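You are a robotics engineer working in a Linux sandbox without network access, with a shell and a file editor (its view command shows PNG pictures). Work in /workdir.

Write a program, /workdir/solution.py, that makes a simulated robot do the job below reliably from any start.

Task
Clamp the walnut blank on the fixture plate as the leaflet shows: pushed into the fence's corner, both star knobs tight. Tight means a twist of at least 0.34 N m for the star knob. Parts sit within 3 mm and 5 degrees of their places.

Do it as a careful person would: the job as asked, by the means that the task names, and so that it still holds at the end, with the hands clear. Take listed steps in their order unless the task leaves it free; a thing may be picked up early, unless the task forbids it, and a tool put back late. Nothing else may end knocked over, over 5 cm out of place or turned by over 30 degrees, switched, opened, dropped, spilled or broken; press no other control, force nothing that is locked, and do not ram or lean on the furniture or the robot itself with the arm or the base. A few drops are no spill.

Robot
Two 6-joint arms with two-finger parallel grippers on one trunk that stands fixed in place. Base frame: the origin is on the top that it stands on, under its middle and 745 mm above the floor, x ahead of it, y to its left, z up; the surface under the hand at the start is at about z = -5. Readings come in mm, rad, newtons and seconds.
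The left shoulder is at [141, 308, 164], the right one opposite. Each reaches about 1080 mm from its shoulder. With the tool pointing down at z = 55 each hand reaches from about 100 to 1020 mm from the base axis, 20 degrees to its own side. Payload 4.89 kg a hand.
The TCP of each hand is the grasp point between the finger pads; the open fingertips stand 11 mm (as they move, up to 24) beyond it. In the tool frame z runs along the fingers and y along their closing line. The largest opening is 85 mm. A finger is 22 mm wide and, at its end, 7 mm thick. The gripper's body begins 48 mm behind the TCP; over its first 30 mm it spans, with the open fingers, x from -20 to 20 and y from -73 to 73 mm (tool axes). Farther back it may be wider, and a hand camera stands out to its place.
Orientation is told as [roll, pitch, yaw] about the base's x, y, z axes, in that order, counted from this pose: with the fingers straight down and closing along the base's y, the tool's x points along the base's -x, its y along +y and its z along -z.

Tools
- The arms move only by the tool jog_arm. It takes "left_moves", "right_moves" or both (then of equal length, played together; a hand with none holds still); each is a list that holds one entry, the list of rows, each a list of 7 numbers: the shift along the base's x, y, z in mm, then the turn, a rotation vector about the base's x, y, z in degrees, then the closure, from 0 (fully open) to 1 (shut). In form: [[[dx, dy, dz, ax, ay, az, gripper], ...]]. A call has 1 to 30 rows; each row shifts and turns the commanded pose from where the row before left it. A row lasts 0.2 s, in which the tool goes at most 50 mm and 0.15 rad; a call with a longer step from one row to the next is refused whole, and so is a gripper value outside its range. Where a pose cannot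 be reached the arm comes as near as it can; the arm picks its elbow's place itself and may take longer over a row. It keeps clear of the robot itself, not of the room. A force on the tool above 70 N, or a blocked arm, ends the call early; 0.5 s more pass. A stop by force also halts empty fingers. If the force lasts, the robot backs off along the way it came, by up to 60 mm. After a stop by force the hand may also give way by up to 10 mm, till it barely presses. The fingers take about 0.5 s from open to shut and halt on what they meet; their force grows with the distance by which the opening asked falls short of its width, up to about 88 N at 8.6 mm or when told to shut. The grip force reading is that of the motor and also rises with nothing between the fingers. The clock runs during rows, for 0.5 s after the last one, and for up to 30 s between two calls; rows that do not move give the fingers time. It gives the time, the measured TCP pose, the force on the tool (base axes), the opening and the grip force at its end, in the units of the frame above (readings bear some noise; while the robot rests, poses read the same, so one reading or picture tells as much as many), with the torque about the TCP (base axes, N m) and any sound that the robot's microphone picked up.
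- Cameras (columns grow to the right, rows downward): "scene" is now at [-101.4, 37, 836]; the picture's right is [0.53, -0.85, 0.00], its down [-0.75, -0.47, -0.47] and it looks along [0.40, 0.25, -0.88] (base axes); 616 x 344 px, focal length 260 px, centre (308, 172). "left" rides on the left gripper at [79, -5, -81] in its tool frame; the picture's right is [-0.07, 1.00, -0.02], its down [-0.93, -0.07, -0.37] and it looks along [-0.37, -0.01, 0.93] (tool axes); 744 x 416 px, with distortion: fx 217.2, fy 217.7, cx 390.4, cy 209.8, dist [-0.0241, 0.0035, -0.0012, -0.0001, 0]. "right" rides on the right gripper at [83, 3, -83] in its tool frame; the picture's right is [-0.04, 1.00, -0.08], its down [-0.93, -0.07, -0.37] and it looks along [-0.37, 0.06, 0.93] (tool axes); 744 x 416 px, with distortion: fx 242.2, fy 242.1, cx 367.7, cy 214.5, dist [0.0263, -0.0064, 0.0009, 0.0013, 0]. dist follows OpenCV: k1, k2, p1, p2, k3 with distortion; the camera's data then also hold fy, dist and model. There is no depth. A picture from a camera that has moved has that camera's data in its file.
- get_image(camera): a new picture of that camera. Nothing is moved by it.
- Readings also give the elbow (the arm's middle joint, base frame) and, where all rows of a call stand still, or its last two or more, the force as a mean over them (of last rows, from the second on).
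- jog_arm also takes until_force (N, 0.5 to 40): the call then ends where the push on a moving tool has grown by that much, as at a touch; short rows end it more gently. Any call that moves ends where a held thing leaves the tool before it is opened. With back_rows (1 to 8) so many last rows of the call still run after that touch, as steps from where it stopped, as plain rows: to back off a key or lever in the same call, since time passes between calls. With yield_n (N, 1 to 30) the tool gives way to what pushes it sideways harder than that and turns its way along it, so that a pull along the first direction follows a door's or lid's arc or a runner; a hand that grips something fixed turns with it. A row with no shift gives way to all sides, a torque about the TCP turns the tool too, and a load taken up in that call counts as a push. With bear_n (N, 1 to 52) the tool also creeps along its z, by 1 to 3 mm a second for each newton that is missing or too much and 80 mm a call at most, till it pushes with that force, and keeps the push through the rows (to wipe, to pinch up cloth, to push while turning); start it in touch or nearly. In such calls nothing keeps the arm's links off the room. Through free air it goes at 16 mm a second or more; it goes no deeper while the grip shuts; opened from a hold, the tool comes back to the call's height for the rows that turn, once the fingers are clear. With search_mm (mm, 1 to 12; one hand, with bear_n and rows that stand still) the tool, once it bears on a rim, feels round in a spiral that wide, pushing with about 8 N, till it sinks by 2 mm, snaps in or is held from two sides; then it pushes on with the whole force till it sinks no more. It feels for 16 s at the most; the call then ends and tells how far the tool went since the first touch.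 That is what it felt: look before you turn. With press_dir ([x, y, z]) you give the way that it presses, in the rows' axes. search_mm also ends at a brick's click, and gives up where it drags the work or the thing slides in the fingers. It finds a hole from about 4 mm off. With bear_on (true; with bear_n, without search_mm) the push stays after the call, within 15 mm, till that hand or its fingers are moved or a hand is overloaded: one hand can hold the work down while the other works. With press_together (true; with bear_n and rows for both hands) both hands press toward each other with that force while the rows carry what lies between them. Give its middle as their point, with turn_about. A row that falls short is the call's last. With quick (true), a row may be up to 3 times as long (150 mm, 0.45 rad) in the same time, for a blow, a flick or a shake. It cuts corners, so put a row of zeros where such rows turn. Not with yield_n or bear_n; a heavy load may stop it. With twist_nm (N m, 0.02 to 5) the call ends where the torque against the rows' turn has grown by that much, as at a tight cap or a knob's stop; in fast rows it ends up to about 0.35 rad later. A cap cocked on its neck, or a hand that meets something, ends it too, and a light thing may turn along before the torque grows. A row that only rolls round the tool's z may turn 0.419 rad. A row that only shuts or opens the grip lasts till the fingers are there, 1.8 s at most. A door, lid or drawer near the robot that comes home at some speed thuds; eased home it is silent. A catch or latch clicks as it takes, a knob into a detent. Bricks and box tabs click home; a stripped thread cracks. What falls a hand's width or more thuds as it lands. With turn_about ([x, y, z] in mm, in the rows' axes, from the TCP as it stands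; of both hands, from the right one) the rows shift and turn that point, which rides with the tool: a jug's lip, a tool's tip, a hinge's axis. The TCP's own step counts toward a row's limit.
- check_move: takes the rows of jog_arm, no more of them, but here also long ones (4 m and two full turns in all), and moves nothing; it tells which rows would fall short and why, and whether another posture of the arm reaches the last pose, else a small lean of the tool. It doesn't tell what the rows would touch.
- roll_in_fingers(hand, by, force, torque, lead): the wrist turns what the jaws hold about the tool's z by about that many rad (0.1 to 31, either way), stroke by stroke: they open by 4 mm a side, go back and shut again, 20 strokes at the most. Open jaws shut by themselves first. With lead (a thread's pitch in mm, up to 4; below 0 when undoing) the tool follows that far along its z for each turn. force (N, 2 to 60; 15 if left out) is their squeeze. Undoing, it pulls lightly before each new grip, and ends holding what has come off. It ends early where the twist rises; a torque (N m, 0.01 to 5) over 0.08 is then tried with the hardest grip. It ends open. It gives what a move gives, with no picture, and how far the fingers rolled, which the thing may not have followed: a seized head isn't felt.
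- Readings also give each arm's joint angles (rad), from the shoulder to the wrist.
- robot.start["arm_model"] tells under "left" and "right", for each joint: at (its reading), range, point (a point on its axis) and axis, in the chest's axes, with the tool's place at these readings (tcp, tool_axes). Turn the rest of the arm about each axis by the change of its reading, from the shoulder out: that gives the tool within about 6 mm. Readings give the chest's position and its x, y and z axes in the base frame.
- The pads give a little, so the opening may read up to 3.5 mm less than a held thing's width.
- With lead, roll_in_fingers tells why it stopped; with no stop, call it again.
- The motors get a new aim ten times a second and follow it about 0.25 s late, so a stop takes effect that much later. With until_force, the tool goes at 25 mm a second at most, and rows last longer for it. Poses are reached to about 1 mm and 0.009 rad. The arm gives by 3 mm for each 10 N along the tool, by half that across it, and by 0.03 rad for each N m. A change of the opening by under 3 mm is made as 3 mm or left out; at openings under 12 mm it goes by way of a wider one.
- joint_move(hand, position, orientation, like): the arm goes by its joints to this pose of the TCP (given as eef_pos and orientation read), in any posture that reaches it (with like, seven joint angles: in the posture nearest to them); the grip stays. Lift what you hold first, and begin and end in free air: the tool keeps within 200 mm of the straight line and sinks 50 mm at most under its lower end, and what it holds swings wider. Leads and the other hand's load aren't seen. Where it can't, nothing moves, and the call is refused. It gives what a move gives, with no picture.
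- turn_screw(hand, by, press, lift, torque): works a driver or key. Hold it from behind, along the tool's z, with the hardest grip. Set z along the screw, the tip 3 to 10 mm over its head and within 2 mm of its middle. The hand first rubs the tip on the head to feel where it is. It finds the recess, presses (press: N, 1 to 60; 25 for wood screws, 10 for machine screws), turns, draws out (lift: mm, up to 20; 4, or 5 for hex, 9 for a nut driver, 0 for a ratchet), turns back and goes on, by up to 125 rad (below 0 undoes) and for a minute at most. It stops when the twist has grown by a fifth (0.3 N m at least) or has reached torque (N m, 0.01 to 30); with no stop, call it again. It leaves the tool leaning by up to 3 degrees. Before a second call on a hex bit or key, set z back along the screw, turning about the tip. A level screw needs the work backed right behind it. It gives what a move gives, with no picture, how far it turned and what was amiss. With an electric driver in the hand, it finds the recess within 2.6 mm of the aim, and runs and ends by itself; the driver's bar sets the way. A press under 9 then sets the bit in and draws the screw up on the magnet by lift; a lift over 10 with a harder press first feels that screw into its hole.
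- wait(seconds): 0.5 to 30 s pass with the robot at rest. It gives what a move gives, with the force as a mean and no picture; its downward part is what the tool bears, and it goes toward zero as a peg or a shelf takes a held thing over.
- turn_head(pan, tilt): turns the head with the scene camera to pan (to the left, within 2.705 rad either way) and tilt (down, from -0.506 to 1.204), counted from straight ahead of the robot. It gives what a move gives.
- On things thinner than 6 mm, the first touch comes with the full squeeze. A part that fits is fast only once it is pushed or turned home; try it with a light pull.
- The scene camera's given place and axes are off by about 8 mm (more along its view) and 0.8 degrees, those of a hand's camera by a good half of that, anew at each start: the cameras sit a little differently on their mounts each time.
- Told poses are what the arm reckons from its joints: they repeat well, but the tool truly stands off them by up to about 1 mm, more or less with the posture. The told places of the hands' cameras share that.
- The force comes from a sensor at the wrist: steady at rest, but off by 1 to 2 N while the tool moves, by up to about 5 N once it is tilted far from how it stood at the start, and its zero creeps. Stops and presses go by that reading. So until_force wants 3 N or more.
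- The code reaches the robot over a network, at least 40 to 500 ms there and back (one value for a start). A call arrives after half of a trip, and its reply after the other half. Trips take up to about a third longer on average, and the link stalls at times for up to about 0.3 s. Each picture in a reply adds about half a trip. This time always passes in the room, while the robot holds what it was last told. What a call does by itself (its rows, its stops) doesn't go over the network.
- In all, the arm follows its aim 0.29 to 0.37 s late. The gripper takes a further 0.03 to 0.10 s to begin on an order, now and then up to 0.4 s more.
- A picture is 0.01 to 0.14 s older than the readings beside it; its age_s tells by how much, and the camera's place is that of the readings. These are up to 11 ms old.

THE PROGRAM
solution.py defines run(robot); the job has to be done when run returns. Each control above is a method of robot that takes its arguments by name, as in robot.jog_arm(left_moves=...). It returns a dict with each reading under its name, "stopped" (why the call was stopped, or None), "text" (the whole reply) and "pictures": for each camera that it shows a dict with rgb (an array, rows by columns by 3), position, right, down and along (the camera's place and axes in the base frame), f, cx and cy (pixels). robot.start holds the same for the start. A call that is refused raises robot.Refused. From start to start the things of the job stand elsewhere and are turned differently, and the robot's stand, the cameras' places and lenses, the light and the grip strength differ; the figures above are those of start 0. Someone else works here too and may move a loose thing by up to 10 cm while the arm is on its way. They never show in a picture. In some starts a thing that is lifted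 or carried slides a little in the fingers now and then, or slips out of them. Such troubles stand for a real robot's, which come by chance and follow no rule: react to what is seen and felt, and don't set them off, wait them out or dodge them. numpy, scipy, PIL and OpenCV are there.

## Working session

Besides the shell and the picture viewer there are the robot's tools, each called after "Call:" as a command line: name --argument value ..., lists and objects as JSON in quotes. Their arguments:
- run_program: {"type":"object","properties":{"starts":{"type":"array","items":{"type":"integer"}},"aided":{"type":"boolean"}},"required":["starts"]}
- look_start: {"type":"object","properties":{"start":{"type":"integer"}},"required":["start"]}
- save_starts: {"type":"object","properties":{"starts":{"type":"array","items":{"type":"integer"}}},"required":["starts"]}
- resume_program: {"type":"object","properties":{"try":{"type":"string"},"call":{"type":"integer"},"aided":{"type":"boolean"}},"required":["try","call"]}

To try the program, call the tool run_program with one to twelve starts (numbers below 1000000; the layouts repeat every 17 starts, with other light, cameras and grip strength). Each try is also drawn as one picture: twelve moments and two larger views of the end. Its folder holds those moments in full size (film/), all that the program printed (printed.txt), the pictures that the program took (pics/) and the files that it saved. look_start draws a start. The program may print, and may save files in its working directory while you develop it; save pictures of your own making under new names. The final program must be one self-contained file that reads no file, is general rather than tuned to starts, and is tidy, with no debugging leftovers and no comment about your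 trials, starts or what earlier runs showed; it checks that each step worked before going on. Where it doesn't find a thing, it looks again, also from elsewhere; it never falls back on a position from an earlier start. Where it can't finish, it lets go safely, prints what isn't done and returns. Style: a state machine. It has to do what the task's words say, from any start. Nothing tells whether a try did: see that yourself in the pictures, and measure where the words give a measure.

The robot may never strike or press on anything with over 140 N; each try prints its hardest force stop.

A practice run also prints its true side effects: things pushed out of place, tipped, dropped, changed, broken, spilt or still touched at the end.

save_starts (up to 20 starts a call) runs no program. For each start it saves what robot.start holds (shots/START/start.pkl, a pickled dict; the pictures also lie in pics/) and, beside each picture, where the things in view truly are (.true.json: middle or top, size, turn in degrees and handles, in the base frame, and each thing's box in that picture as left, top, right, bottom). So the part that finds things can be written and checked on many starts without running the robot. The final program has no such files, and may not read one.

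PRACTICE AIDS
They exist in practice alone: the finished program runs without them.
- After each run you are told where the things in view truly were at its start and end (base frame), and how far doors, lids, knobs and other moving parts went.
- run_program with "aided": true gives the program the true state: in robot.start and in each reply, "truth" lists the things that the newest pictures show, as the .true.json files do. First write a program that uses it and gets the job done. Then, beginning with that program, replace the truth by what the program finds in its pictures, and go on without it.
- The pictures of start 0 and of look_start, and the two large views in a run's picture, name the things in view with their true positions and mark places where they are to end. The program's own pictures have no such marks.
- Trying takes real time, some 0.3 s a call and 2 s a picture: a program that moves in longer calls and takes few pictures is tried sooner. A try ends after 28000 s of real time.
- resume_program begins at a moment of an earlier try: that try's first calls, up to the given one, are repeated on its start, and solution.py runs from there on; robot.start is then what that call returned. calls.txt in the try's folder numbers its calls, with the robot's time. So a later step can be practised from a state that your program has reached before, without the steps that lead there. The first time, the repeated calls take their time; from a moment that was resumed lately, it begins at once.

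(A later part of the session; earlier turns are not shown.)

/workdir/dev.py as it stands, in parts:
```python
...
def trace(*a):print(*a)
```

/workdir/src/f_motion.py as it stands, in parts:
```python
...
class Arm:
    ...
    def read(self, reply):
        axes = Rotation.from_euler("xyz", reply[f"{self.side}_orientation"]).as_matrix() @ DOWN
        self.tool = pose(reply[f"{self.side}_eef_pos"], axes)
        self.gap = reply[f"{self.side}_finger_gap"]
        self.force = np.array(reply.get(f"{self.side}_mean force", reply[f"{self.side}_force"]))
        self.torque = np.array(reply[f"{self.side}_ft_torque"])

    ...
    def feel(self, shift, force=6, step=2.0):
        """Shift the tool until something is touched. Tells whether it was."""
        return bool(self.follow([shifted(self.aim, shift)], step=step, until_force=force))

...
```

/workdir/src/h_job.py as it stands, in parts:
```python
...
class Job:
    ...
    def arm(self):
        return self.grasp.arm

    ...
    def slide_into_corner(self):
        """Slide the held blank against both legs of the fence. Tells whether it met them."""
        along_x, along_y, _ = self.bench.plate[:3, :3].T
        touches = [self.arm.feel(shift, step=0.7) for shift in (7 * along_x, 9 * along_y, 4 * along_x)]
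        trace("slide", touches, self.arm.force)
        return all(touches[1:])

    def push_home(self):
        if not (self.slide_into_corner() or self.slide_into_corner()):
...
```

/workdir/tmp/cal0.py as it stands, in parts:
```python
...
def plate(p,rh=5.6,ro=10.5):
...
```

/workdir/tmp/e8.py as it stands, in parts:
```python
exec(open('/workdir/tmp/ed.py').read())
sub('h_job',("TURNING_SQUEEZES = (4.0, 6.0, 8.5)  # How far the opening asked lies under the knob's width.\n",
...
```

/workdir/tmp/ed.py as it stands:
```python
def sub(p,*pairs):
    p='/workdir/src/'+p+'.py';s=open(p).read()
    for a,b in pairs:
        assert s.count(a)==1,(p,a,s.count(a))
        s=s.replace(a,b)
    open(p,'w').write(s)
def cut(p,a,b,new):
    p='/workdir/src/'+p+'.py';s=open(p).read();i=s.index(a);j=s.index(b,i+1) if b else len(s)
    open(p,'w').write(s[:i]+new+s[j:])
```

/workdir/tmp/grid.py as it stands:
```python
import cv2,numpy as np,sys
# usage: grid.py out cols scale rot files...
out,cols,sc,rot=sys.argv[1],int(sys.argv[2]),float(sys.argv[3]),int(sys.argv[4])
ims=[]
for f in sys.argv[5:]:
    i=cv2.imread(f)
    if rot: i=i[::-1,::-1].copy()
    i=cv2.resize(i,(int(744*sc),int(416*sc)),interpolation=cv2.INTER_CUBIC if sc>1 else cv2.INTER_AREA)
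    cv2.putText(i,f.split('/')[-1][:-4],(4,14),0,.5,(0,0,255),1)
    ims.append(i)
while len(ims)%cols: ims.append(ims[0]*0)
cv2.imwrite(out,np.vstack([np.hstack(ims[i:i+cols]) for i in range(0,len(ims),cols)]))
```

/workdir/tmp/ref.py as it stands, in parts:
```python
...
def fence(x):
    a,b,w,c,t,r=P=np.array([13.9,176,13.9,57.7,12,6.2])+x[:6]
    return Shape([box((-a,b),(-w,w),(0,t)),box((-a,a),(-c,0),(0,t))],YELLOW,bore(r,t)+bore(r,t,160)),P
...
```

View /workdir/tmp/a.png

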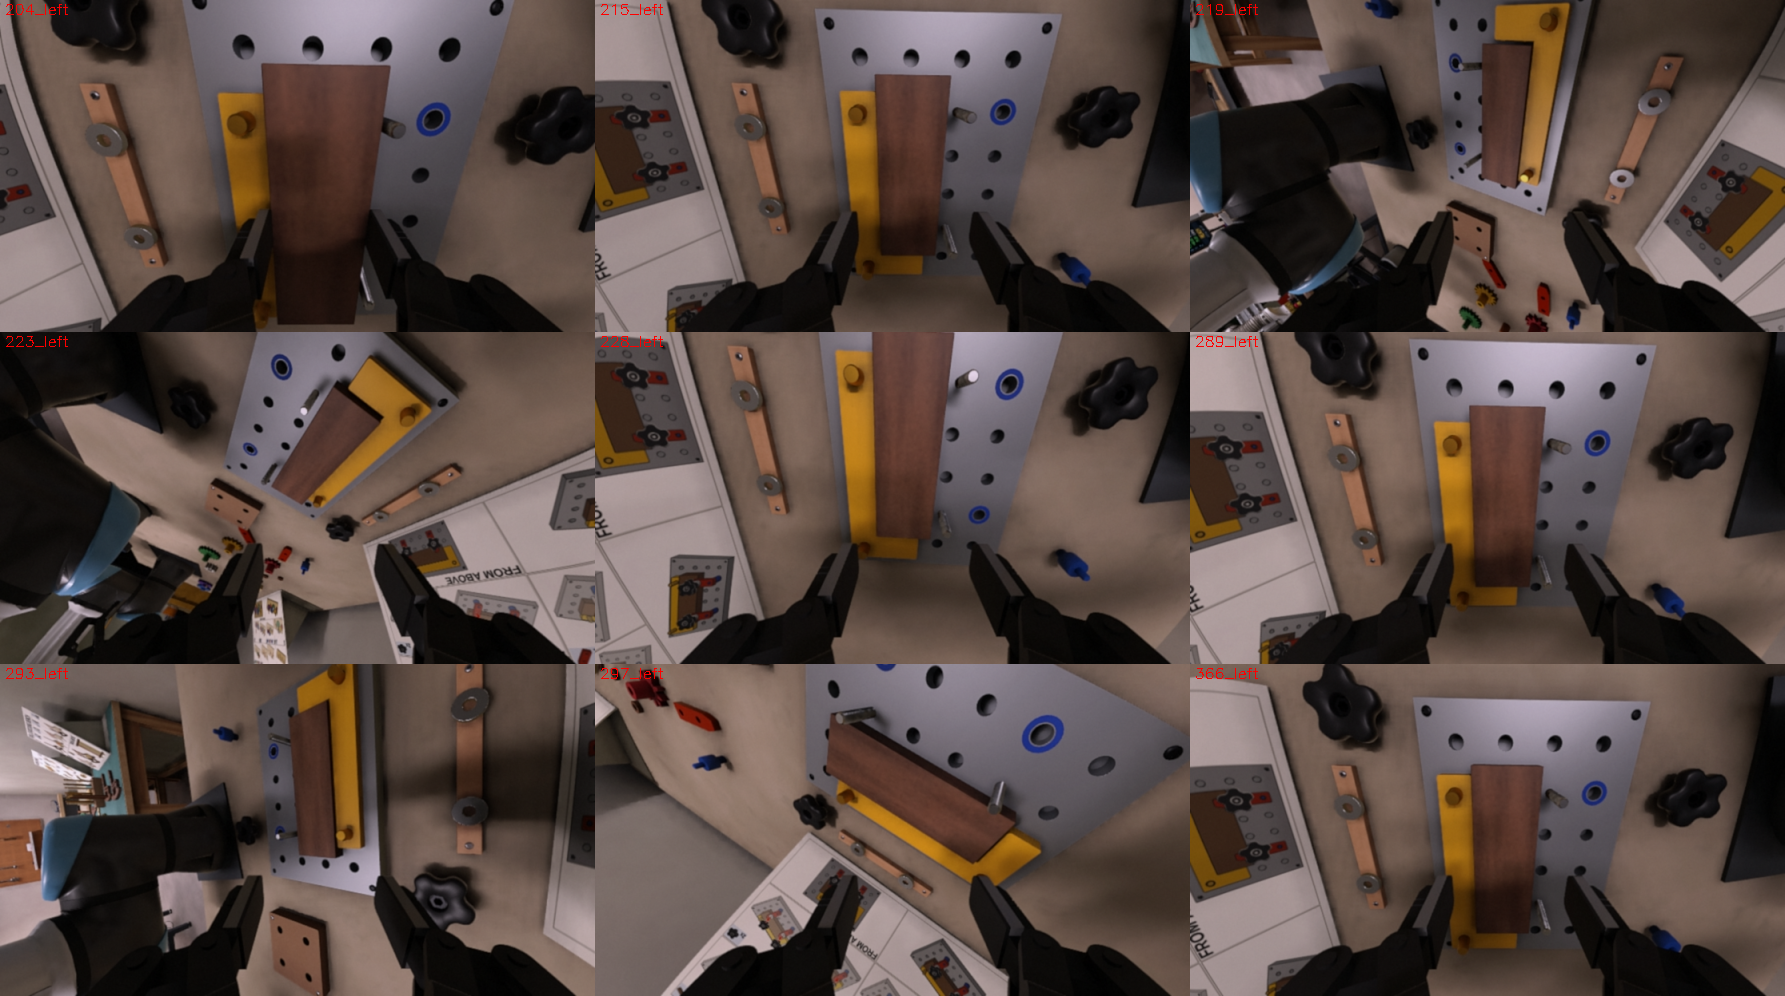

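```bash
cd /workdir && cat tmp/show.py; sed -n '205,216p;279,290p;356,367p' runs/027_start1712/calls.txt | cut -c1-420
```

```text
import sys,pickle,numpy as np,glob
np.set_printoptions(precision=1,suppress=True,linewidth=160)
run=glob.glob('runs/'+sys.argv[1])[0];log=pickle.load(open(run+'/tap.pkl','rb'))
for i in range(int(sys.argv[2]),int(sys.argv[3])+1):
    n,k,o=log[i]
    if n!='jog_arm':print(i,n);continue
    h='left' if 'left_moves' in k else 'right';R=np.array(k[h+'_moves'][0])
    print(i,h[0],len(R),R[:,:6].sum(0),{a:b for a,b in k.items() if 'moves' not in a} or '','op %.1f'%(85.2*(1-R[-1,6])),o[h+'_finger_gap'],o[h+'_gripper_force'],o[h+'_eef_pos'],np.array(o[h+'_orientation'])*57.3,o[h+'_force'],o[h+'_ft_torque'][2],(o['stopped'] or '')[:40])
205 320.1 s jog_arm
206 321.2 s wait
207 321.2 s get_image
208 321.4 s check_move
209 323.7 s jog_arm
210 324.7 s wait
211 324.8 s get_image
212 326.0 s jog_arm
213 326.3 s check_move
214 328.9 s jog_arm
215 329.9 s wait
216 330.0 s get_image
279 421.0 s check_move
280 424.5 s jog_arm
281 425.5 s wait
282 425.6 s get_image
283 426.8 s jog_arm
284 427.2 s check_move
285 429.1 s jog_arm
286 430.1 s wait
287 430.2 s get_image
288 431.4 s check_move
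289 436.0 s jog_arm
290 437.0 s wait
356 535.1 s check_move
357 536.8 s jog_arm
358 537.9 s wait
359 538.0 s get_image
360 543.1 s jog_arm
361 544.2 s wait
362 544.3 s get_image
363 545.2 s jog_arm
364 546.1 s jog_arm
365 548.1 s jog_arm
366 548.1 s check_move
367 550.6 s jog_arm
```

```bash
cd /workdir && cat src/f_motion.py
```

```text
# ---------------------------------------------------------------- moving the arms

class Setback(Exception):
    """A step didn't work this time."""


class Impasse(Setback):
    """A setback that another try is unlikely to mend."""


MAST_ROOM, TRAVEL_ROOM, WORKING_ROOM = 10.0, 15.0, 6.0
SLANTS = [(0, 0), *itertools.product((0, 1.2), (0.7, 1.1, 1.6))]  # Of a shaft's two stretches, against the tool's.
NO_LOAD = np.empty((0, 4))


def in_steps(tools, step, swing=0.14):
    """Poses that lead from the first of these through the others, with a limited step and swing between them."""
    poses = []
    for start, end in zip(tools, tools[1:]):
        count = max(1, math.ceil(max(np.divide(apart(start, end), (step, swing)))))
        poses += [nudged(start, way) for way in np.linspace(0, way_between(start, end), count + 1)[1:]]
    return poses


def padded(balls):
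    """The balls with the margin that the robot keeps between its own links, which is less at the fingers."""
    return np.column_stack([balls[:, :3], balls[:, 3] + np.where(balls[:, 3] < 10, 26, 33)])


class Arm:
    """One arm with its gripper and its camera. `aim` is the tool's commanded pose and `tool` the measured one."""

    def __init__(self, robot, side, bench):
        self.robot, self.side, self.bench = robot, side, bench
        self.shoulder = np.add(robot.start["chest position"], robot.start["arm_model"][side]["point"][0])
        self.collars = Solids([(pose(self.shoulder * (1, sign, 0)), COLLAR) for sign in (1, -1)])
        self.mount = Mount()
        self.chance = np.random.default_rng(0)
        self.partner = self.havens = None
        self.opening = WIDEST_GAP
        self.load = NO_LOAD
        self.read(robot.start)
        self.aim = self.tool
        self.lens = View(robot.start["pictures"][side], self.mount, self.tool, self.gap)

    def read(self, reply):
        axes = Rotation.from_euler("xyz", reply[f"{self.side}_orientation"]).as_matrix() @ DOWN
        self.tool = pose(reply[f"{self.side}_eef_pos"], axes)
        self.gap = reply[f"{self.side}_finger_gap"]
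        self.force = np.array(reply.get(f"{self.side}_mean force", reply[f"{self.side}_force"]))
        self.torque = np.array(reply[f"{self.side}_ft_torque"])

    def rows(self, tools):
        """The argument of a call that leads from the aim through these poses."""
        closure = float(np.clip(1 - self.opening / WIDEST_GAP, 0, 1))
        ways = map(way_between, [self.aim, *tools], tools)
        return {f"{self.side}_moves": [[[*way[:3].tolist(), *(way[3:] / DEG).tolist(), closure] for way in ways]]}

    def is_allowed(self, tools):
        """Whether the robot would reach all these poses in turn."""
        thinned = tools[::-math.ceil(len(tools) / 30)][::-1]
        return "every row is in reach" in self.robot.check_move(**self.rows(thinned))["text"]

    def follow(self, tools, step=42.0, swing=0.14, **options):
        """Go through these poses in rows of limited step and swing. Tells why the move ended early, if it did."""
        poses = in_steps([self.aim, *tools], step, swing)
        for first in range(0, len(poses), 30):
            batch = poses[first:first + 30]
            reply = self.robot.jog_arm(**self.rows(batch), **options)
            self.read(reply)
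            distance, angle = apart(batch[-1], self.tool)
            if reply["stopped"] or "bear_n" in options or distance > 6 or angle > 4 * DEG:
                self.aim = self.tool
                return reply["stopped"] or "it fell short of its aim"
            self.aim = batch[-1]
        return None

    def move(self, tools, **options):
        """Go through these poses, where nothing should be in the way."""
        reason = self.follow(tools, **options)
        if reason:
            raise Setback(f"the {self.side} arm was held up: {reason}")
        self.aim = nudged(self.aim, way_between(self.aim, self.tool) / 2)

    def descend(self, tools):
        self.move(tools, step=4, swing=0.05, until_force=6)

    def trim(self, tool):
        """Make up, gently, for what the measured pose lacks of this one."""
        for _ in range(2):
            if apart(tool, self.tool)[0] > 0.8:
                self.aim = self.tool
                self.follow([tool], step=2, until_force=6)

    def feel(self, shift, force=6, step=2.0):
        """Shift the tool until something is touched. Tells whether it was."""
        return bool(self.follow([shifted(self.aim, shift)], step=step, until_force=force))

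    def screw(self, axis, angle, **options):
        """Turn about an upright axis, following a thread. Tells why the move ended early, if it did."""
        angles = np.linspace(0, angle, math.ceil(abs(angle) / 0.13) + 1)[1:]
        return self.follow([along_thread(self.aim, axis, part) for part in angles], **options)

    def set_opening(self, opening):
        self.opening = opening
        self.follow([self.aim, self.aim])

    def rest(self, seconds=0.5):
        self.read(self.robot.wait(seconds=seconds))

    def look(self):
        self.rest()
        picture = self.robot.get_image(camera=self.side)["pictures"][self.side]
        body = np.vstack([self.balls()[NEAR], self.partner.balls(), MAST])
        return View(picture, self.mount, self.tool, self.gap, body)

    def hand(self):
        return np.vstack([hand_balls(round(self.gap if len(self.load) else self.opening)), self.load])

    def balls(self, tool=None):
        return Posture(self.shoulder, self.tool if tool is None else tool).balls(self.hand())

    def as_obstacle(self, tool=None):
        """The arm's balls, with the further margin that the robot keeps between its two arms."""
        balls = self.balls(tool)
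        balls[MOVING, 3] += 14
        return balls

    def freedom(self, tool, hand, others=None):
        """The arm's room from the robot and from tall things at this pose, negative if it has none; and its balls."""
        posture = Posture(self.shoulder, tool)
        if not posture.in_reach:
            return -100.0, None
        balls, leeway = posture.balls(hand), self.bench.leeway
        others = balls[COLUMN] * (1, -1, 1, 1) if others is None else others
        spare = min(room_between(padded(balls[HAND]), balls[NEAR]), room_between(padded(balls), others),
                    room_between(balls, MAST) - MAST_ROOM)
        spare = min(spare + leeway, self.collars.room(balls[HAND]).min())
        if spare < 0:
            return spare, balls
        return min(spare + TRAVEL_ROOM, self.bench.tall.room(balls[MOVING]).min() + leeway / 3), balls

    def air(self, tool, others=None):
        """The room around the arm at a pose above the things on the bench; negative if it may not travel there."""
        room, balls = self.freedom(tool, self.hand(), others)
        return room if balls is not None and lowest(balls[HAND]) > self.bench.deck else -100.0

    def shafts(self, tool, hand):
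        """Ways from the deck down to this pose, each with its room: straight, then slanting as the tool does."""
        height = max(0.0, self.bench.deck + 6 - lowest(Posture(self.shoulder, tool).balls(hand)[HAND]))
        back = tool[:3, 2] * (1, 1, 0) / tool[2, 2]
        for below, above in SLANTS:
            low = shifted(tool, (Z + below * back) * min(height, 16))
            gate = shifted(low, (Z + above * back) * max(height - 16, 0))
            room = min(self.freedom(between, hand)[0] for between in np.linspace(gate, low, 5))
            yield [gate, low, tool], room - below - above

    def shaft(self, tool, hand=None):
        """The first of the ways down to this pose that has ample room, or else the one with the most."""
        best = (None, -math.inf)
        for way in self.shafts(tool, self.hand() if hand is None else hand):
            best = max(best, way, key=itemgetter(1))
            if best[1] > TRAVEL_ROOM + 4:
                break
        return best

    def coordinates(self, tool):
        """A pose as bearing and distance from the arm's axis, height, unwrapped yaw, and lean."""
        posture = Posture(self.shoulder, tool)
        dx, dy = tool[:2, 3] - self.shoulder[:2]
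        bearing = posture.pan + wrap(math.atan2(dy, dx) - posture.pan)
        lean = turn_between(-Z, tool[:3, 2])
        yaw = posture.pan + posture.roll
        yaw += wrap(heading(turn(-lean) @ tool[:3, :3] @ DOWN) - yaw)
        return np.array([bearing, math.hypot(dx, dy), tool[2, 3], yaw, *(turn(-Z * bearing) @ lean)[:2]])

    def winding(self, tool):
        return self.coordinates(tool)[3]

    def tool_at(self, coordinates):
        bearing, distance, height, yaw, *lean = coordinates
        swing = turn(Z * bearing)
        position = self.shoulder * (1, 1, 0) + swing @ (distance, 0, height)
        return pose(position, turn(swing @ (*lean, 0)) @ tool_axes(yaw))

    def route(self, goal, margin, others=None):
        """Poses that lead through free air to the goal, directly or by way of random stops; None if there are none."""
        ends = np.array([self.coordinates(self.aim), self.coordinates(goal)])
        at_ends = np.array([self.air(self.aim, others), self.air(goal, others)])
        stride = np.array([40 / ends[:, 1].max(), 40, 40, 0.13, 0.13, 0.13])
        if at_ends[1] < -4:
            return None

        def is_free(place):
            near_ends = at_ends - 4 + 2 * np.linalg.norm((place - ends) / stride, axis=1)
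            return self.air(self.tool_at(place), others) >= max(min(margin, *near_ends), -20)

        @lru_cache(maxsize=None)
        def leg(first, second):
            places = np.linspace(first, second, 2 + int(length(np.subtract(second, first) / stride)))[1:]
            return [self.tool_at(place) for place in places] if all(map(is_free, places)) else None

        for tries in (0, 30, 150):
            shares = np.clip(self.chance.normal(self.chance.uniform(-0.4, 1.4, (tries, 1)), 0.3, (tries, 6)), 0, 1)
            stops = self.chance.normal(ends[0] + shares * (ends[1] - ends[0]), (0.15, 100, 0, 0.1, 0.1, 0.1))
            stops[:, 2] += 280 * self.chance.uniform(size=tries) ** 2
            stops = np.array([*ends, *filter(is_free, stops)])
            costs = cdist(stops / stride, stops / stride) + 1
            for _ in range(1 + 2 * tries):
                onward, chain = dijkstra(costs.T, indices=1, return_predecessors=True)[1], [0]
                while onward[chain[-1]] >= 0:
                    chain.append(onward[chain[-1]])
                legs = {pair: leg(*map(tuple, stops[list(pair)])) for pair in zip(chain, chain[1:])}
                if not legs:
                    break
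                if all(legs.values()):
                    return sum(legs.values(), [])
                for pair in legs:
                    costs[pair] *= legs[pair] is not None
        return None

    def find_havens(self):
        """List the poses at which the arm can wait while the other one works, with its balls, the outermost first."""
        outward = math.copysign(DEG, self.shoulder[1])
        tools = [self.tool_at([bearing, distance, height, bearing, 0, 0])
                 for bearing in np.arange(135, -136, -15) * outward
                 for distance, height in ((190, 420), (290, 300), (420, 450), (320, 600))]
        self.havens = [(tool, self.as_obstacle(tool)[MOVING]) for tool in tools if self.air(tool) > 35]

    def has_leave(self, tool):
        """Whether the other arm can make way for this pose."""
        balls = padded(self.balls(tool)[MOVING])
        return any(room_between(balls, others) + self.bench.leeway > TRAVEL_ROOM for _, others in self.partner.havens)

    def make_way(self, work, way, right_of_way=1):
        """Go to a near haven that keeps clear of the balls of the other arm's work, and if it can, of its way."""
        def drawback(haven):
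            tool, balls = haven
            return (np.abs(self.coordinates(tool) - self.coordinates(self.aim)) @ (8, 0.02, 0.02, 2, 0, 0)
                    - 3 * min(room_between(work, balls), 45) - np.clip(room_between(way, balls), -10, 50))

        self.rise()
        for tool, _ in sorted(self.havens, key=drawback)[:5]:
            with contextlib.suppress(Setback):
                return self.travel([tool], right_of_way=right_of_way)

    def swept(self, tools):
        return padded(np.vstack([self.balls(tool)[MOVING] for tool in tools]))

    def travel(self, tools, later=(), right_of_way=2):
        """Go through free air to the first of these poses. The other arm makes way for all, and for the later ones."""
        for margin in TRAVEL_ROOM + np.array([3, 18, 35]):
            path = self.route(tools[0], margin)
            way = path and self.swept([*path, *tools, *later])
            if path and room_between(way, self.partner.as_obstacle()[MOVING]) < margin:
                if right_of_way:
                    self.partner.make_way(self.swept(tools), way, right_of_way - 1)
                path = self.route(tools[0], margin, self.partner.as_obstacle())
            if path and self.is_allowed(path + tools[1:]):
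                return self.move(path, step=28 if len(self.load) else 42)
            trace("NOTE travel", self.side, margin, bool(path), right_of_way)
        self.bench.bumps.append((self.side, min(tools, key=itemgetter((2, 3)))))
        raise Setback(f"the {self.side} arm has no free way")

    def rise(self):
        """Go up to the deck, by another slant where one is barred."""
        ways = [self.shaft(self.aim), *self.shafts(self.aim, self.hand())]
        if ways[0][0][0][2, 3] > self.aim[2, 3] + 3:
            gate, low, _ = next((way for way, _ in ways if self.is_allowed(in_steps(way[::-1], 6))), ways[0][0])
            self.move([low, gate], step=12)

    def viewpoints(self, targets, distances, count=250):
        """Random poses in free air from which the camera looks at one of the targets."""
        chance = self.chance
        for target in chance.choice(targets, count):
            dx, dy = target[:2] - self.shoulder[:2]
            axes = tool_axes(math.atan2(dy, dx) + chance.uniform(-2.6, 2.6), *chance.normal((0.1, 0), 0.22))
            distance = chance.uniform(*distances)
            tool = pose(target - axes @ (65 - 0.2 * distance, 0, distance), axes)
            if abs(Posture(self.shoulder, tool).pan) < 2.0 and self.air(tool) > 25 and self.has_leave(tool):
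                yield tool

    def eye_at(self, tool):
        return tool @ inverse(self.lens.tool) @ self.lens.eye

    def would_see(self, tool, points):
        """How well the camera would see each of the points with the tool at this pose, from 0 to 1."""
        eye = self.eye_at(tool)
        body = np.vstack([self.balls(tool)[NEAR], self.partner.balls()[NEAR], MAST])
        sights, centres = points - eye[:3, 3], body[:, :3] - eye[:3, 3]
        distances, along = np.linalg.norm(sights, axis=1), unit(sights) @ centres.T
        in_line = (centres ** 2).sum(axis=1) - along ** 2 < body[:, 3] ** 2
        hidden = in_line & (along > 0) & (along < distances[:, None])
        in_sight = self.lens.lookup(self.lens.open_area, self.lens.project(points, eye)) & ~hidden.any(axis=1)
        in_sight &= ~self.bench.tall.hide(points, eye[:3, 3]) & (unit(sights)[:, 2] < -0.55)
        return in_sight * np.clip(2.6 - distances / 240, 0, 1)
```

```bash
cd /workdir && cat tmp/peek.py; python3 - <<'E'
import glob,os
for r,want in (('027_start1712',(204,215,278,289,355,366)),('027_start1702',(198,202,210,214,222,225,234,237))):
    calls=[l.split() for l in open(f'runs/{r}/calls.txt')]
    g=[c[0] for c in calls if c[-1]=='get_image']
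    p=sorted(int(os.path.basename(f).split('_')[0]) for f in glob.glob(f'runs/{r}/pics/*.png'))[3:]
    m=dict(zip(p,g)); print(r,[(w,m[w]) for w in want])
    if '1712' in r:
        a,b=int(m[204]),int(m[215])
        print([' '.join(c) for c in calls[a-1:b]])
        a,b=int(m[278]),int(m[289])
        print([' '.join(c) for c in calls[a-1:b]])
        a,b=int(m[355]),int(m[366])
        print([' '.join(c) for c in calls[a-1:b]])
E
grep -n "BLANK_STEP =" -B30 -A14 src/g_plan.py | head -90
```

```text
def run(robot):
    o=robot.start
    print(o['stopped'],*[(k,o[k]) for k in o if k.startswith('left_') and 'joint' not in k and 'elbow' not in k])
    print([l for l in o['text'].split('\n') if not l.startswith(('clock','left','right','chest','head pan'))])
027_start1712 [(204, '176'), (215, '186'), (278, '245'), (289, '255'), (355, '318'), (366, '328')]
['176 278.8 s get_image', '177 280.1 s jog_arm', '178 283.2 s jog_arm', '179 285.4 s jog_arm', '180 286.8 s jog_arm', '181 288.0 s jog_arm', '182 289.3 s jog_arm', '183 289.4 s check_move', '184 291.3 s jog_arm', '185 292.4 s wait', '186 292.5 s get_image']
['245 375.8 s get_image', '246 377.1 s jog_arm', '247 379.8 s jog_arm', '248 382.3 s jog_arm', '249 383.7 s jog_arm', '250 384.9 s jog_arm', '251 386.2 s jog_arm', '252 386.2 s check_move', '253 388.1 s jog_arm', '254 389.2 s wait', '255 389.3 s get_image']
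['318 475.6 s get_image', '319 476.8 s jog_arm', '320 479.6 s jog_arm', '321 482.2 s jog_arm', '322 484.9 s jog_arm', '323 486.1 s jog_arm', '324 487.8 s jog_arm', '325 487.9 s check_move', '326 489.8 s jog_arm', '327 490.9 s wait', '328 491.0 s get_image']
027_start1702 [(198, '167'), (202, '170'), (210, '178'), (214, '181'), (222, '189'), (225, '192'), (234, '200'), (237, '203')]
194-# ---------------------------------------------------------------- the leaflet's steps
195-
196-@dataclass(eq=False)
197-class Step:
198-    """A part's seat in the plate's frame, and how far above it the part first meets what guides it."""
199-    name: str
200-    kind: str
201-    place: tuple
202-    yaw: float
203-    entry: float
204-
205-    def seat(self, bench):
206-        return bench.plate @ pose(np.multiply(self.place, bench.scale), turn(Z * self.yaw * DEG))
207-
208-    def targets(self, bench):
209-        """The poses at which the part may be set down: a knob on its stud's end, the blank short of the corner."""
210-        seat = self.seat(bench)
211-        if self.kind == "knob":
212-            seat = shifted(seat, Z * ((STUD_HEIGHT - self.place[2]) * bench.scale - 0.8))
213-            return [seat @ spin(angle * DEG) for angle in range(0, 360, 18)]
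214-        if self.kind == "blank":
215-            seat = shifted(seat, bench.plate[:3, :3] @ (-2.8, -4, 0))
216-        return equal_poses(Part(self.kind, bench.shapes[self.kind], seat))
217-
218-
219-def both_sides(name, kind, holes, offset, height, entry):
220-    return [Step(f"{side} {name}", kind, (x + offset, y, height), 0, entry)
221-            for side, (x, y) in zip(("left", "right"), holes)]
222-
223-
224:BLANK_STEP = Step("blank", "blank", (18, 1, 0), 90, 12)
225-STEPS = [*both_sides("locating pin", "pin", PIN_HOLES, 0, -HOLE_DEPTH, HOLE_DEPTH),
226-         Step("fence", "fence", (*PIN_HOLES[0], 0), -90, 27.4),
227-         BLANK_STEP,
228-         *both_sides("heel post", "post", POST_HOLES, 0, -13.4, 13.4),
229-         *both_sides("clamp arm", "arm", STUDS, -10, 18, STUD_HEIGHT - 18),
230-         *both_sides("washer", "washer", STUDS, 0, 28, STUD_HEIGHT - 28),
231-         *both_sides("star knob", "knob", STUDS, 0, 33, 2)]
232-
233-
```

```bash
cd /workdir && for d in runs/028_* runs/023_*; do echo $d; grep -E "^.{0,12}(slide|check).*(blank|\[(True|False))" $d/trace.txt | head -3; done
```

```text
runs/028_start1702
[187] slide [True, True, True] [-1.2 -0.8 -0.2]
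[192] check 0.97 [0.85 0.59] blank
[217] check 0.94 [0.97 0.83] blank
runs/028_start1712
[184] slide [True, True, True] [-0.3 -1.   0.1]
[189] check 0.97 [0.89 0.63] blank
[214] check 0.94 [1.01 0.89] blank
runs/028_start1716
[187] slide [True, True, True] [-2.7 -1.4  4. ]
[192] check 0.97 [0.87 0.53] blank
[217] check 0.93 [1.03 0.73] blank
runs/023_start18
[278] slide [True, True, True] [-1.1  1.4  2. ]
[283] check 0.95 [1.01 0.35] blank
[308] check 0.95 [1.14 0.66] blank
runs/023_start20
[182] slide [True, True, True] [-1.4  0.4 -0.6]
[187] check 0.97 [1.02 0.39] blank
[211] check 0.94 [1.38 0.55] blank
runs/023_start21
[188] slide [True, True, True] [-0.8 -0.9 -0.8]
[193] check 0.87 [0.86 0.54] blank
[217] check 0.88 [ 0.63 -0.1 ] blank
runs/023_start22
[192] slide [True, True, True] [-0.9 -0.5 -1. ]
[197] check 0.96 [0.6  0.46] blank
[222] check 0.93 [0.8  0.68] blank
runs/023_start23
[189] slide [True, True, True] [-1.6  0.6 -0.3]
[194] check 0.93 [1.22 0.24] blank
[220] check 0.89 [1.57 0.53] blank
runs/023_start24
[185] slide [True, True, True] [-1.   1.3 -0.7]
[190] check 0.94 [0.1  0.83] blank
[216] check 0.93 [0.21 1.16] blank
runs/023_start25
[195] slide [True, True, True] [-0.8 -0.8  0.8]
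[200] check 0.96 [0.82 0.63] blank
[225] check 0.91 [0.91 0.86] blank
runs/023_start27
[211] slide [True, True, True] [-1.7 -2.1  0.2]
[216] check 0.95 [1.05 0.96] blank
[241] check 0.93 [0.96 0.95] blank
runs/023_start28
[193] slide [True, True, True] [-1.  -0.6 -0.1]
[198] check 0.96 [0.94 0.97] blank
[224] check 0.93 [1.07 0.62] blank
runs/023_start29
[185] slide [True, True, True] [-2.  -1.3  2. ]
[190] check 0.96 [0.61 0.2 ] blank
[215] check 0.94 [0.73 0.51] blank
```

```bash
cd /workdir && cp tmp/peek.py solution.py
```

```text
(no output)
```

Call:
resume_program --try "027_start1712" --call 179

```text
start 1712: the program ran to its end; ended at 285 s after 0 calls; force stops 0; side effects: pallet blank is still touched; picture: runs/030_start1712/film.png
truly, at the start (base frame, mm): corner fence middle [320.0, 755.0, 2.0], turned 13.0 degrees; walnut blank middle [508.0, 667.0, 4.0], turned 109.0 degrees; locating pin middle [408.0, 272.0, 16.0], turned -175.0 degrees; heel post middle [484.0, 113.0, 17.0], turned 100.0 degrees; clamp arm middle [429.0, 95.0, 1.0], turned 1.0 degrees; thick washer middle [532.0, 451.0, 6.0], turned 170.0 degrees; locating pin middle [379.0, 231.0, 16.0], turned 53.0 degrees; heel post middle [226.0, 574.0, 17.0], turned -85.0 degrees; clamp arm middle [322.0, 112.0, 1.0], turned 25.0 degrees; thick washer middle [519.0, 372.0, 6.0], turned 170.0 degrees; star knob middle [485.0, 300.0, 8.0], turned -102.0 degrees; star knob middle [226.0, 409.0, 8.0], turned -3.0 degrees; red gear middle [413.0, 3.0, 12.0], turned 137.0 degrees; short spacer middle [461.0, -96.0, 0.0], turned 147.0 degrees; tall spacer middle [333.0, -79.0, 7.0], turned -176.0 degrees; yellow gear middle [290.0, 20.0, 11.0], turned 173.0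 degrees
truly, at the end (base frame, mm): corner fence middle [412.0, 449.0, 20.0], turned -100.0 degrees; walnut blank middle [390.0, 431.0, 23.0], turned 80.0 degrees; locating pin middle [445.0, 521.0, 20.0], turned -139.0 degrees; heel post middle [484.0, 113.0, 17.0], turned 100.0 degrees; clamp arm middle [429.0, 95.0, 1.0], turned 1.0 degrees; thick washer middle [532.0, 451.0, 6.0], turned 170.0 degrees; locating pin middle [420.0, 372.0, 20.0], turned 94.0 degrees; heel post middle [226.0, 574.0, 17.0], turned -85.0 degrees; clamp arm middle [322.0, 112.0, 1.0], turned 25.0 degrees; thick washer middle [519.0, 372.0, 6.0], turned 170.0 degrees; star knob middle [485.0, 300.0, 8.0], turned -102.0 degrees; star knob middle [226.0, 409.0, 8.0], turned -3.0 degrees; yellow gear middle [290.0, 20.0, 11.0], turned 173.0 degrees; green gear middle [217.0, -128.0, 13.0], turned -122.0 degrees; tall spacer middle [333.0, -79.0, 7.0], turned -176.0 degrees; fixture leaflet middle [677.0, 449.0, 121.0], turned -102.0 degrees
stopped in row 8 (left hand): the force on the tool changed by as much as was asked; the commanded pose now lies on the row's line, as far along as the tool got ('left_eef_pos', [389.7, 430.8, 48.1]) ('left_orientation', [0.0, 0.002, 1.403]) ('left_force', [-0.5, -0.4, -0.6]) ('left_ft_torque', [0.11, 0.1, 0.09]) ('left_finger_gap', 52.9) ('left_gripper_force', 91.6)
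["stopped in row 8 (left hand): the force on the tool changed by as much as was asked; the commanded pose now lies on the row's line, as far along as the tool got"]
```

Call:
resume_program --try "027_start1712" --call 180

```text
start 1712: the program ran to its end; ended at 287 s after 0 calls; force stops 0; side effects: pallet blank is still touched; picture: runs/031_start1712/film.png
truly, at the start (base frame, mm): corner fence middle [320.0, 755.0, 2.0], turned 13.0 degrees; walnut blank middle [508.0, 667.0, 4.0], turned 109.0 degrees; locating pin middle [408.0, 272.0, 16.0], turned -175.0 degrees; heel post middle [484.0, 113.0, 17.0], turned 100.0 degrees; clamp arm middle [429.0, 95.0, 1.0], turned 1.0 degrees; thick washer middle [532.0, 451.0, 6.0], turned 170.0 degrees; locating pin middle [379.0, 231.0, 16.0], turned 53.0 degrees; heel post middle [226.0, 574.0, 17.0], turned -85.0 degrees; clamp arm middle [322.0, 112.0, 1.0], turned 25.0 degrees; thick washer middle [519.0, 372.0, 6.0], turned 170.0 degrees; star knob middle [485.0, 300.0, 8.0], turned -102.0 degrees; star knob middle [226.0, 409.0, 8.0], turned -3.0 degrees; red gear middle [413.0, 3.0, 12.0], turned 137.0 degrees; short spacer middle [461.0, -96.0, 0.0], turned 147.0 degrees; tall spacer middle [333.0, -79.0, 7.0], turned -176.0 degrees; yellow gear middle [290.0, 20.0, 11.0], turned 173.0 degrees
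truly, at the end (base frame, mm): corner fence middle [412.0, 449.0, 20.0], turned -100.0 degrees; walnut blank middle [390.0, 432.0, 23.0], turned 80.0 degrees; locating pin middle [445.0, 522.0, 20.0], turned -141.0 degrees; clamp arm middle [429.0, 95.0, 1.0], turned 1.0 degrees; thick washer middle [532.0, 451.0, 6.0], turned 170.0 degrees; locating pin middle [420.0, 372.0, 20.0], turned 95.0 degrees; clamp arm middle [322.0, 112.0, 1.0], turned 25.0 degrees; thick washer middle [519.0, 372.0, 6.0], turned 170.0 degrees; star knob middle [485.0, 300.0, 8.0], turned -102.0 degrees; star knob middle [226.0, 409.0, 8.0], turned -3.0 degrees; yellow gear middle [290.0, 20.0, 11.0], turned 173.0 degrees; green gear middle [217.0, -128.0, 13.0], turned -122.0 degrees; tall spacer middle [333.0, -79.0, 7.0], turned -176.0 degrees; fixture leaflet middle [677.0, 449.0, 121.0], turned -102.0 degrees; red gear middle [413.0, 3.0, 12.0], turned 137.0 degrees; tall spacer middle [336.0, -137.0, 7.0], turned 170.0 degrees
stopped in row 4 (left hand): the force on the tool changed by as much as was asked; the commanded pose now lies on the row's line, as far along as the tool got ('left_eef_pos', [390.0, 432.1, 48.1]) ('left_orientation', [0.002, 0.003, 1.403]) ('left_force', [-0.9, -0.5, 4.6]) ('left_ft_torque', [-0.47, 0.15, -0.18]) ('left_finger_gap', 52.9) ('left_gripper_force', 91.6)
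["stopped in row 4 (left hand): the force on the tool changed by as much as was asked; the commanded pose now lies on the row's line, as far along as the tool got"]
```

```bash
cd /workdir && ./final
```

```text
2213 lines
```

```bash
cd /workdir && python3 - <<'E'
exec(open('/workdir/tmp/ed.py').read())
sub('h_job',('''        """Slide the held blank against both legs of the fence. Tells whether it met them."""
        along_x, along_y, _ = self.bench.plate[:3, :3].T
        touches = [self.arm.feel(shift, step=0.7) for shift in (7 * along_x, 9 * along_y, 4 * along_x)]
        trace("slide", touches, self.arm.force)
        return all(touches[1:])
''','''        """Slide the held blank against both legs of the fence. Tells whether it met them."""
        along_x, along_y, _ = self.bench.plate[:3, :3].T
        pushes = (7 * along_x, 6), (9 * along_y, 6), (8 * along_y, 14), (4 * along_x, 6)
        touches = [self.arm.feel(shift, force, step=0.7) for shift, force in pushes]
        trace("slide", touches, self.arm.force)
        return all(touches[2:])
'''))
E
./final; python3 tmp/lint.py
P=runs/027_start1702/pics; ls $P | grep png | tr '\n' ' ' | cut -c1-900; python3 tmp/grid.py tmp/a.png 3 0.8 0 $P/198_*.png $P/202_*.png $P/210_*.png $P/214_*.png $P/222_*.png $P/225_*.png
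```

```text
2214 lines
[]
undefined set()
[]
000_left.png 000_right.png 000_scene.png 005_left.png 011_left.png 016_left.png 021_left.png 026_left.png 031_left.png 036_left.png 044_right.png 049_right.png 054_right.png 058_right.png 064_right.png 069_right.png 074_right.png 082_left.png 089_right.png 096_left.png 101_right.png 105_left.png 114_left.png 118_left.png 128_left.png 131_left.png 139_left.png 144_left.png 147_left.png 155_left.png 158_left.png 166_left.png 171_left.png 174_left.png 183_left.png 186_left.png 194_left.png 198_left.png 202_left.png 210_left.png 214_left.png 222_left.png 225_left.png 234_left.png 237_left.png 246_left.png 257_left.png 261_left.png 265_left.png 270_left.png 274_left.png 278_left.png 285_left.png 288_left.png 299_left.png 303_left.png 307_left.png 315_left.png 318_left.png 326_left.png 330_left.png 333_left.png 341_left.png 345_left.png 352_left.png 356_left.png 359_left.png 368_left.png 371_l
```

View /workdir/tmp/a.png

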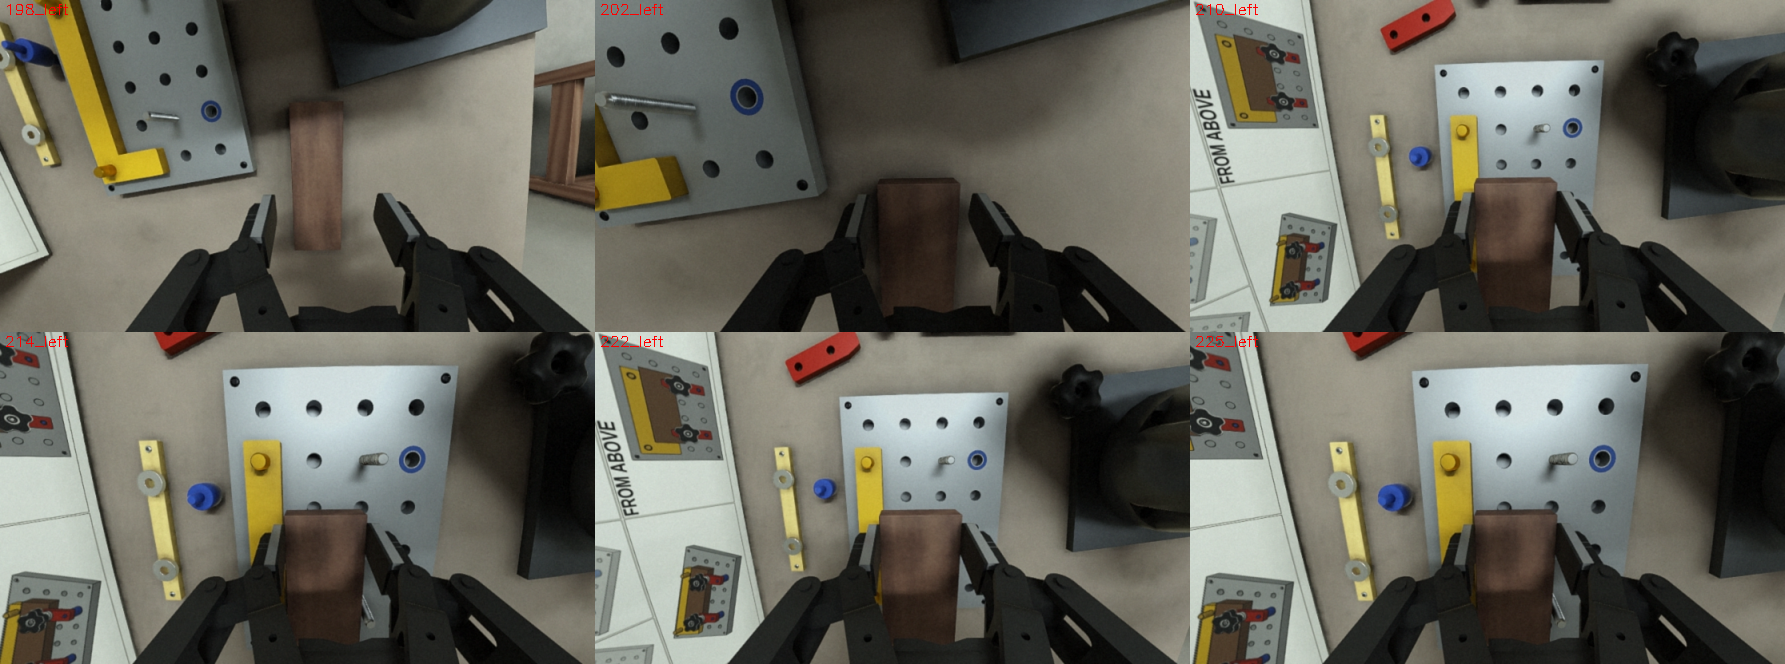

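```bash
cd /workdir && sed -n '178,186p' runs/027_start1702/calls.txt; cp tmp/peek.py solution.py
```

```text
178 330.3 s get_image
179 334.8 s jog_arm
180 336.0 s wait
181 336.3 s get_image
182 337.7 s jog_arm
183 339.6 s jog_arm
184 339.8 s check_move
185 342.1 s jog_arm
186 342.4 s check_move
```

Call:
resume_program --try "027_start1702" --call 183

```text
start 1702: the program ran to its end; ended at 340 s after 0 calls; force stops 0; side effects: pallet blank is still touched; picture: runs/032_start1702/film.png
truly, at the start (base frame, mm): corner fence middle [456.0, 724.0, -4.0], turned -82.0 degrees; walnut blank middle [205.0, 600.0, -2.0], turned 76.0 degrees; heel post middle [435.0, 402.0, 11.0], turned -52.0 degrees; clamp arm middle [418.0, 269.0, -5.0], turned 106.0 degrees; thick washer middle [493.0, 467.0, 0.0], turned 174.0 degrees; heel post middle [347.0, 243.0, 11.0], turned 79.0 degrees; clamp arm middle [359.0, 161.0, -5.0], turned -105.0 degrees; thick washer middle [485.0, 387.0, 0.0], turned 174.0 degrees; star knob middle [168.0, 337.0, 2.0], turned -148.0 degrees; star knob middle [494.0, 151.0, 2.0], turned -124.0 degrees; red gear middle [371.0, 33.0, 7.0], turned 178.0 degrees; short spacer middle [407.0, -97.0, -6.0], turned 160.0 degrees; tall spacer middle [332.0, -69.0, 0.0], turned -162.0 degrees; short spacer middle [433.0, -172.0, -6.0], turned 115.0 degrees; short spacer middle [385.0, -163.0, -6.0], turned -172.0 degrees; tall spacer middle [305.0, -114.0, 0.0], turned 176.0 degrees
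truly, at the end (base frame, mm): corner fence middle [372.0, 457.0, 14.0], turned -96.0 degrees; walnut blank middle [354.0, 498.0, 28.0], turned 84.0 degrees; heel post middle [435.0, 402.0, 11.0], turned -52.0 degrees; clamp arm middle [418.0, 269.0, -5.0], turned 106.0 degrees; thick washer middle [493.0, 467.0, 0.0], turned 174.0 degrees; locating pin middle [400.0, 530.0, 14.0], turned -27.0 degrees; heel post middle [347.0, 243.0, 11.0], turned 79.0 degrees; clamp arm middle [359.0, 161.0, -5.0], turned -105.0 degrees; thick washer middle [485.0, 387.0, 0.0], turned 174.0 degrees; star knob middle [168.0, 337.0, 2.0], turned -148.0 degrees; star knob middle [494.0, 151.0, 2.0], turned -124.0 degrees; fixture leaflet middle [638.0, 397.0, 116.0], turned -96.0 degrees; green gear middle [221.0, -159.0, 7.0], turned -49.0 degrees; yellow gear middle [241.0, -31.0, 5.0], turned -151.0 degrees; white gear middle [217.0, -276.0, 0.0], turned 169.0 degrees; tall spacer middle [299.0, -162.0, 0.0], turned 159.0 degrees
stopped in row 6 (left hand): the force on the tool changed by as much as was asked; the commanded pose now lies on the row's line, as far along as the tool got ('left_eef_pos', [347.5, 439.5, 53.8]) ('left_orientation', [-0.001, 0.276, 1.464]) ('left_force', [-0.3, 0.2, -0.2]) ('left_ft_torque', [-0.03, -0.03, -0.04]) ('left_finger_gap', 52.0) ('left_gripper_force', 61.5)
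["stopped in row 6 (left hand): the force on the tool changed by as much as was asked; the commanded pose now lies on the row's line, as far along as the tool got"]
```

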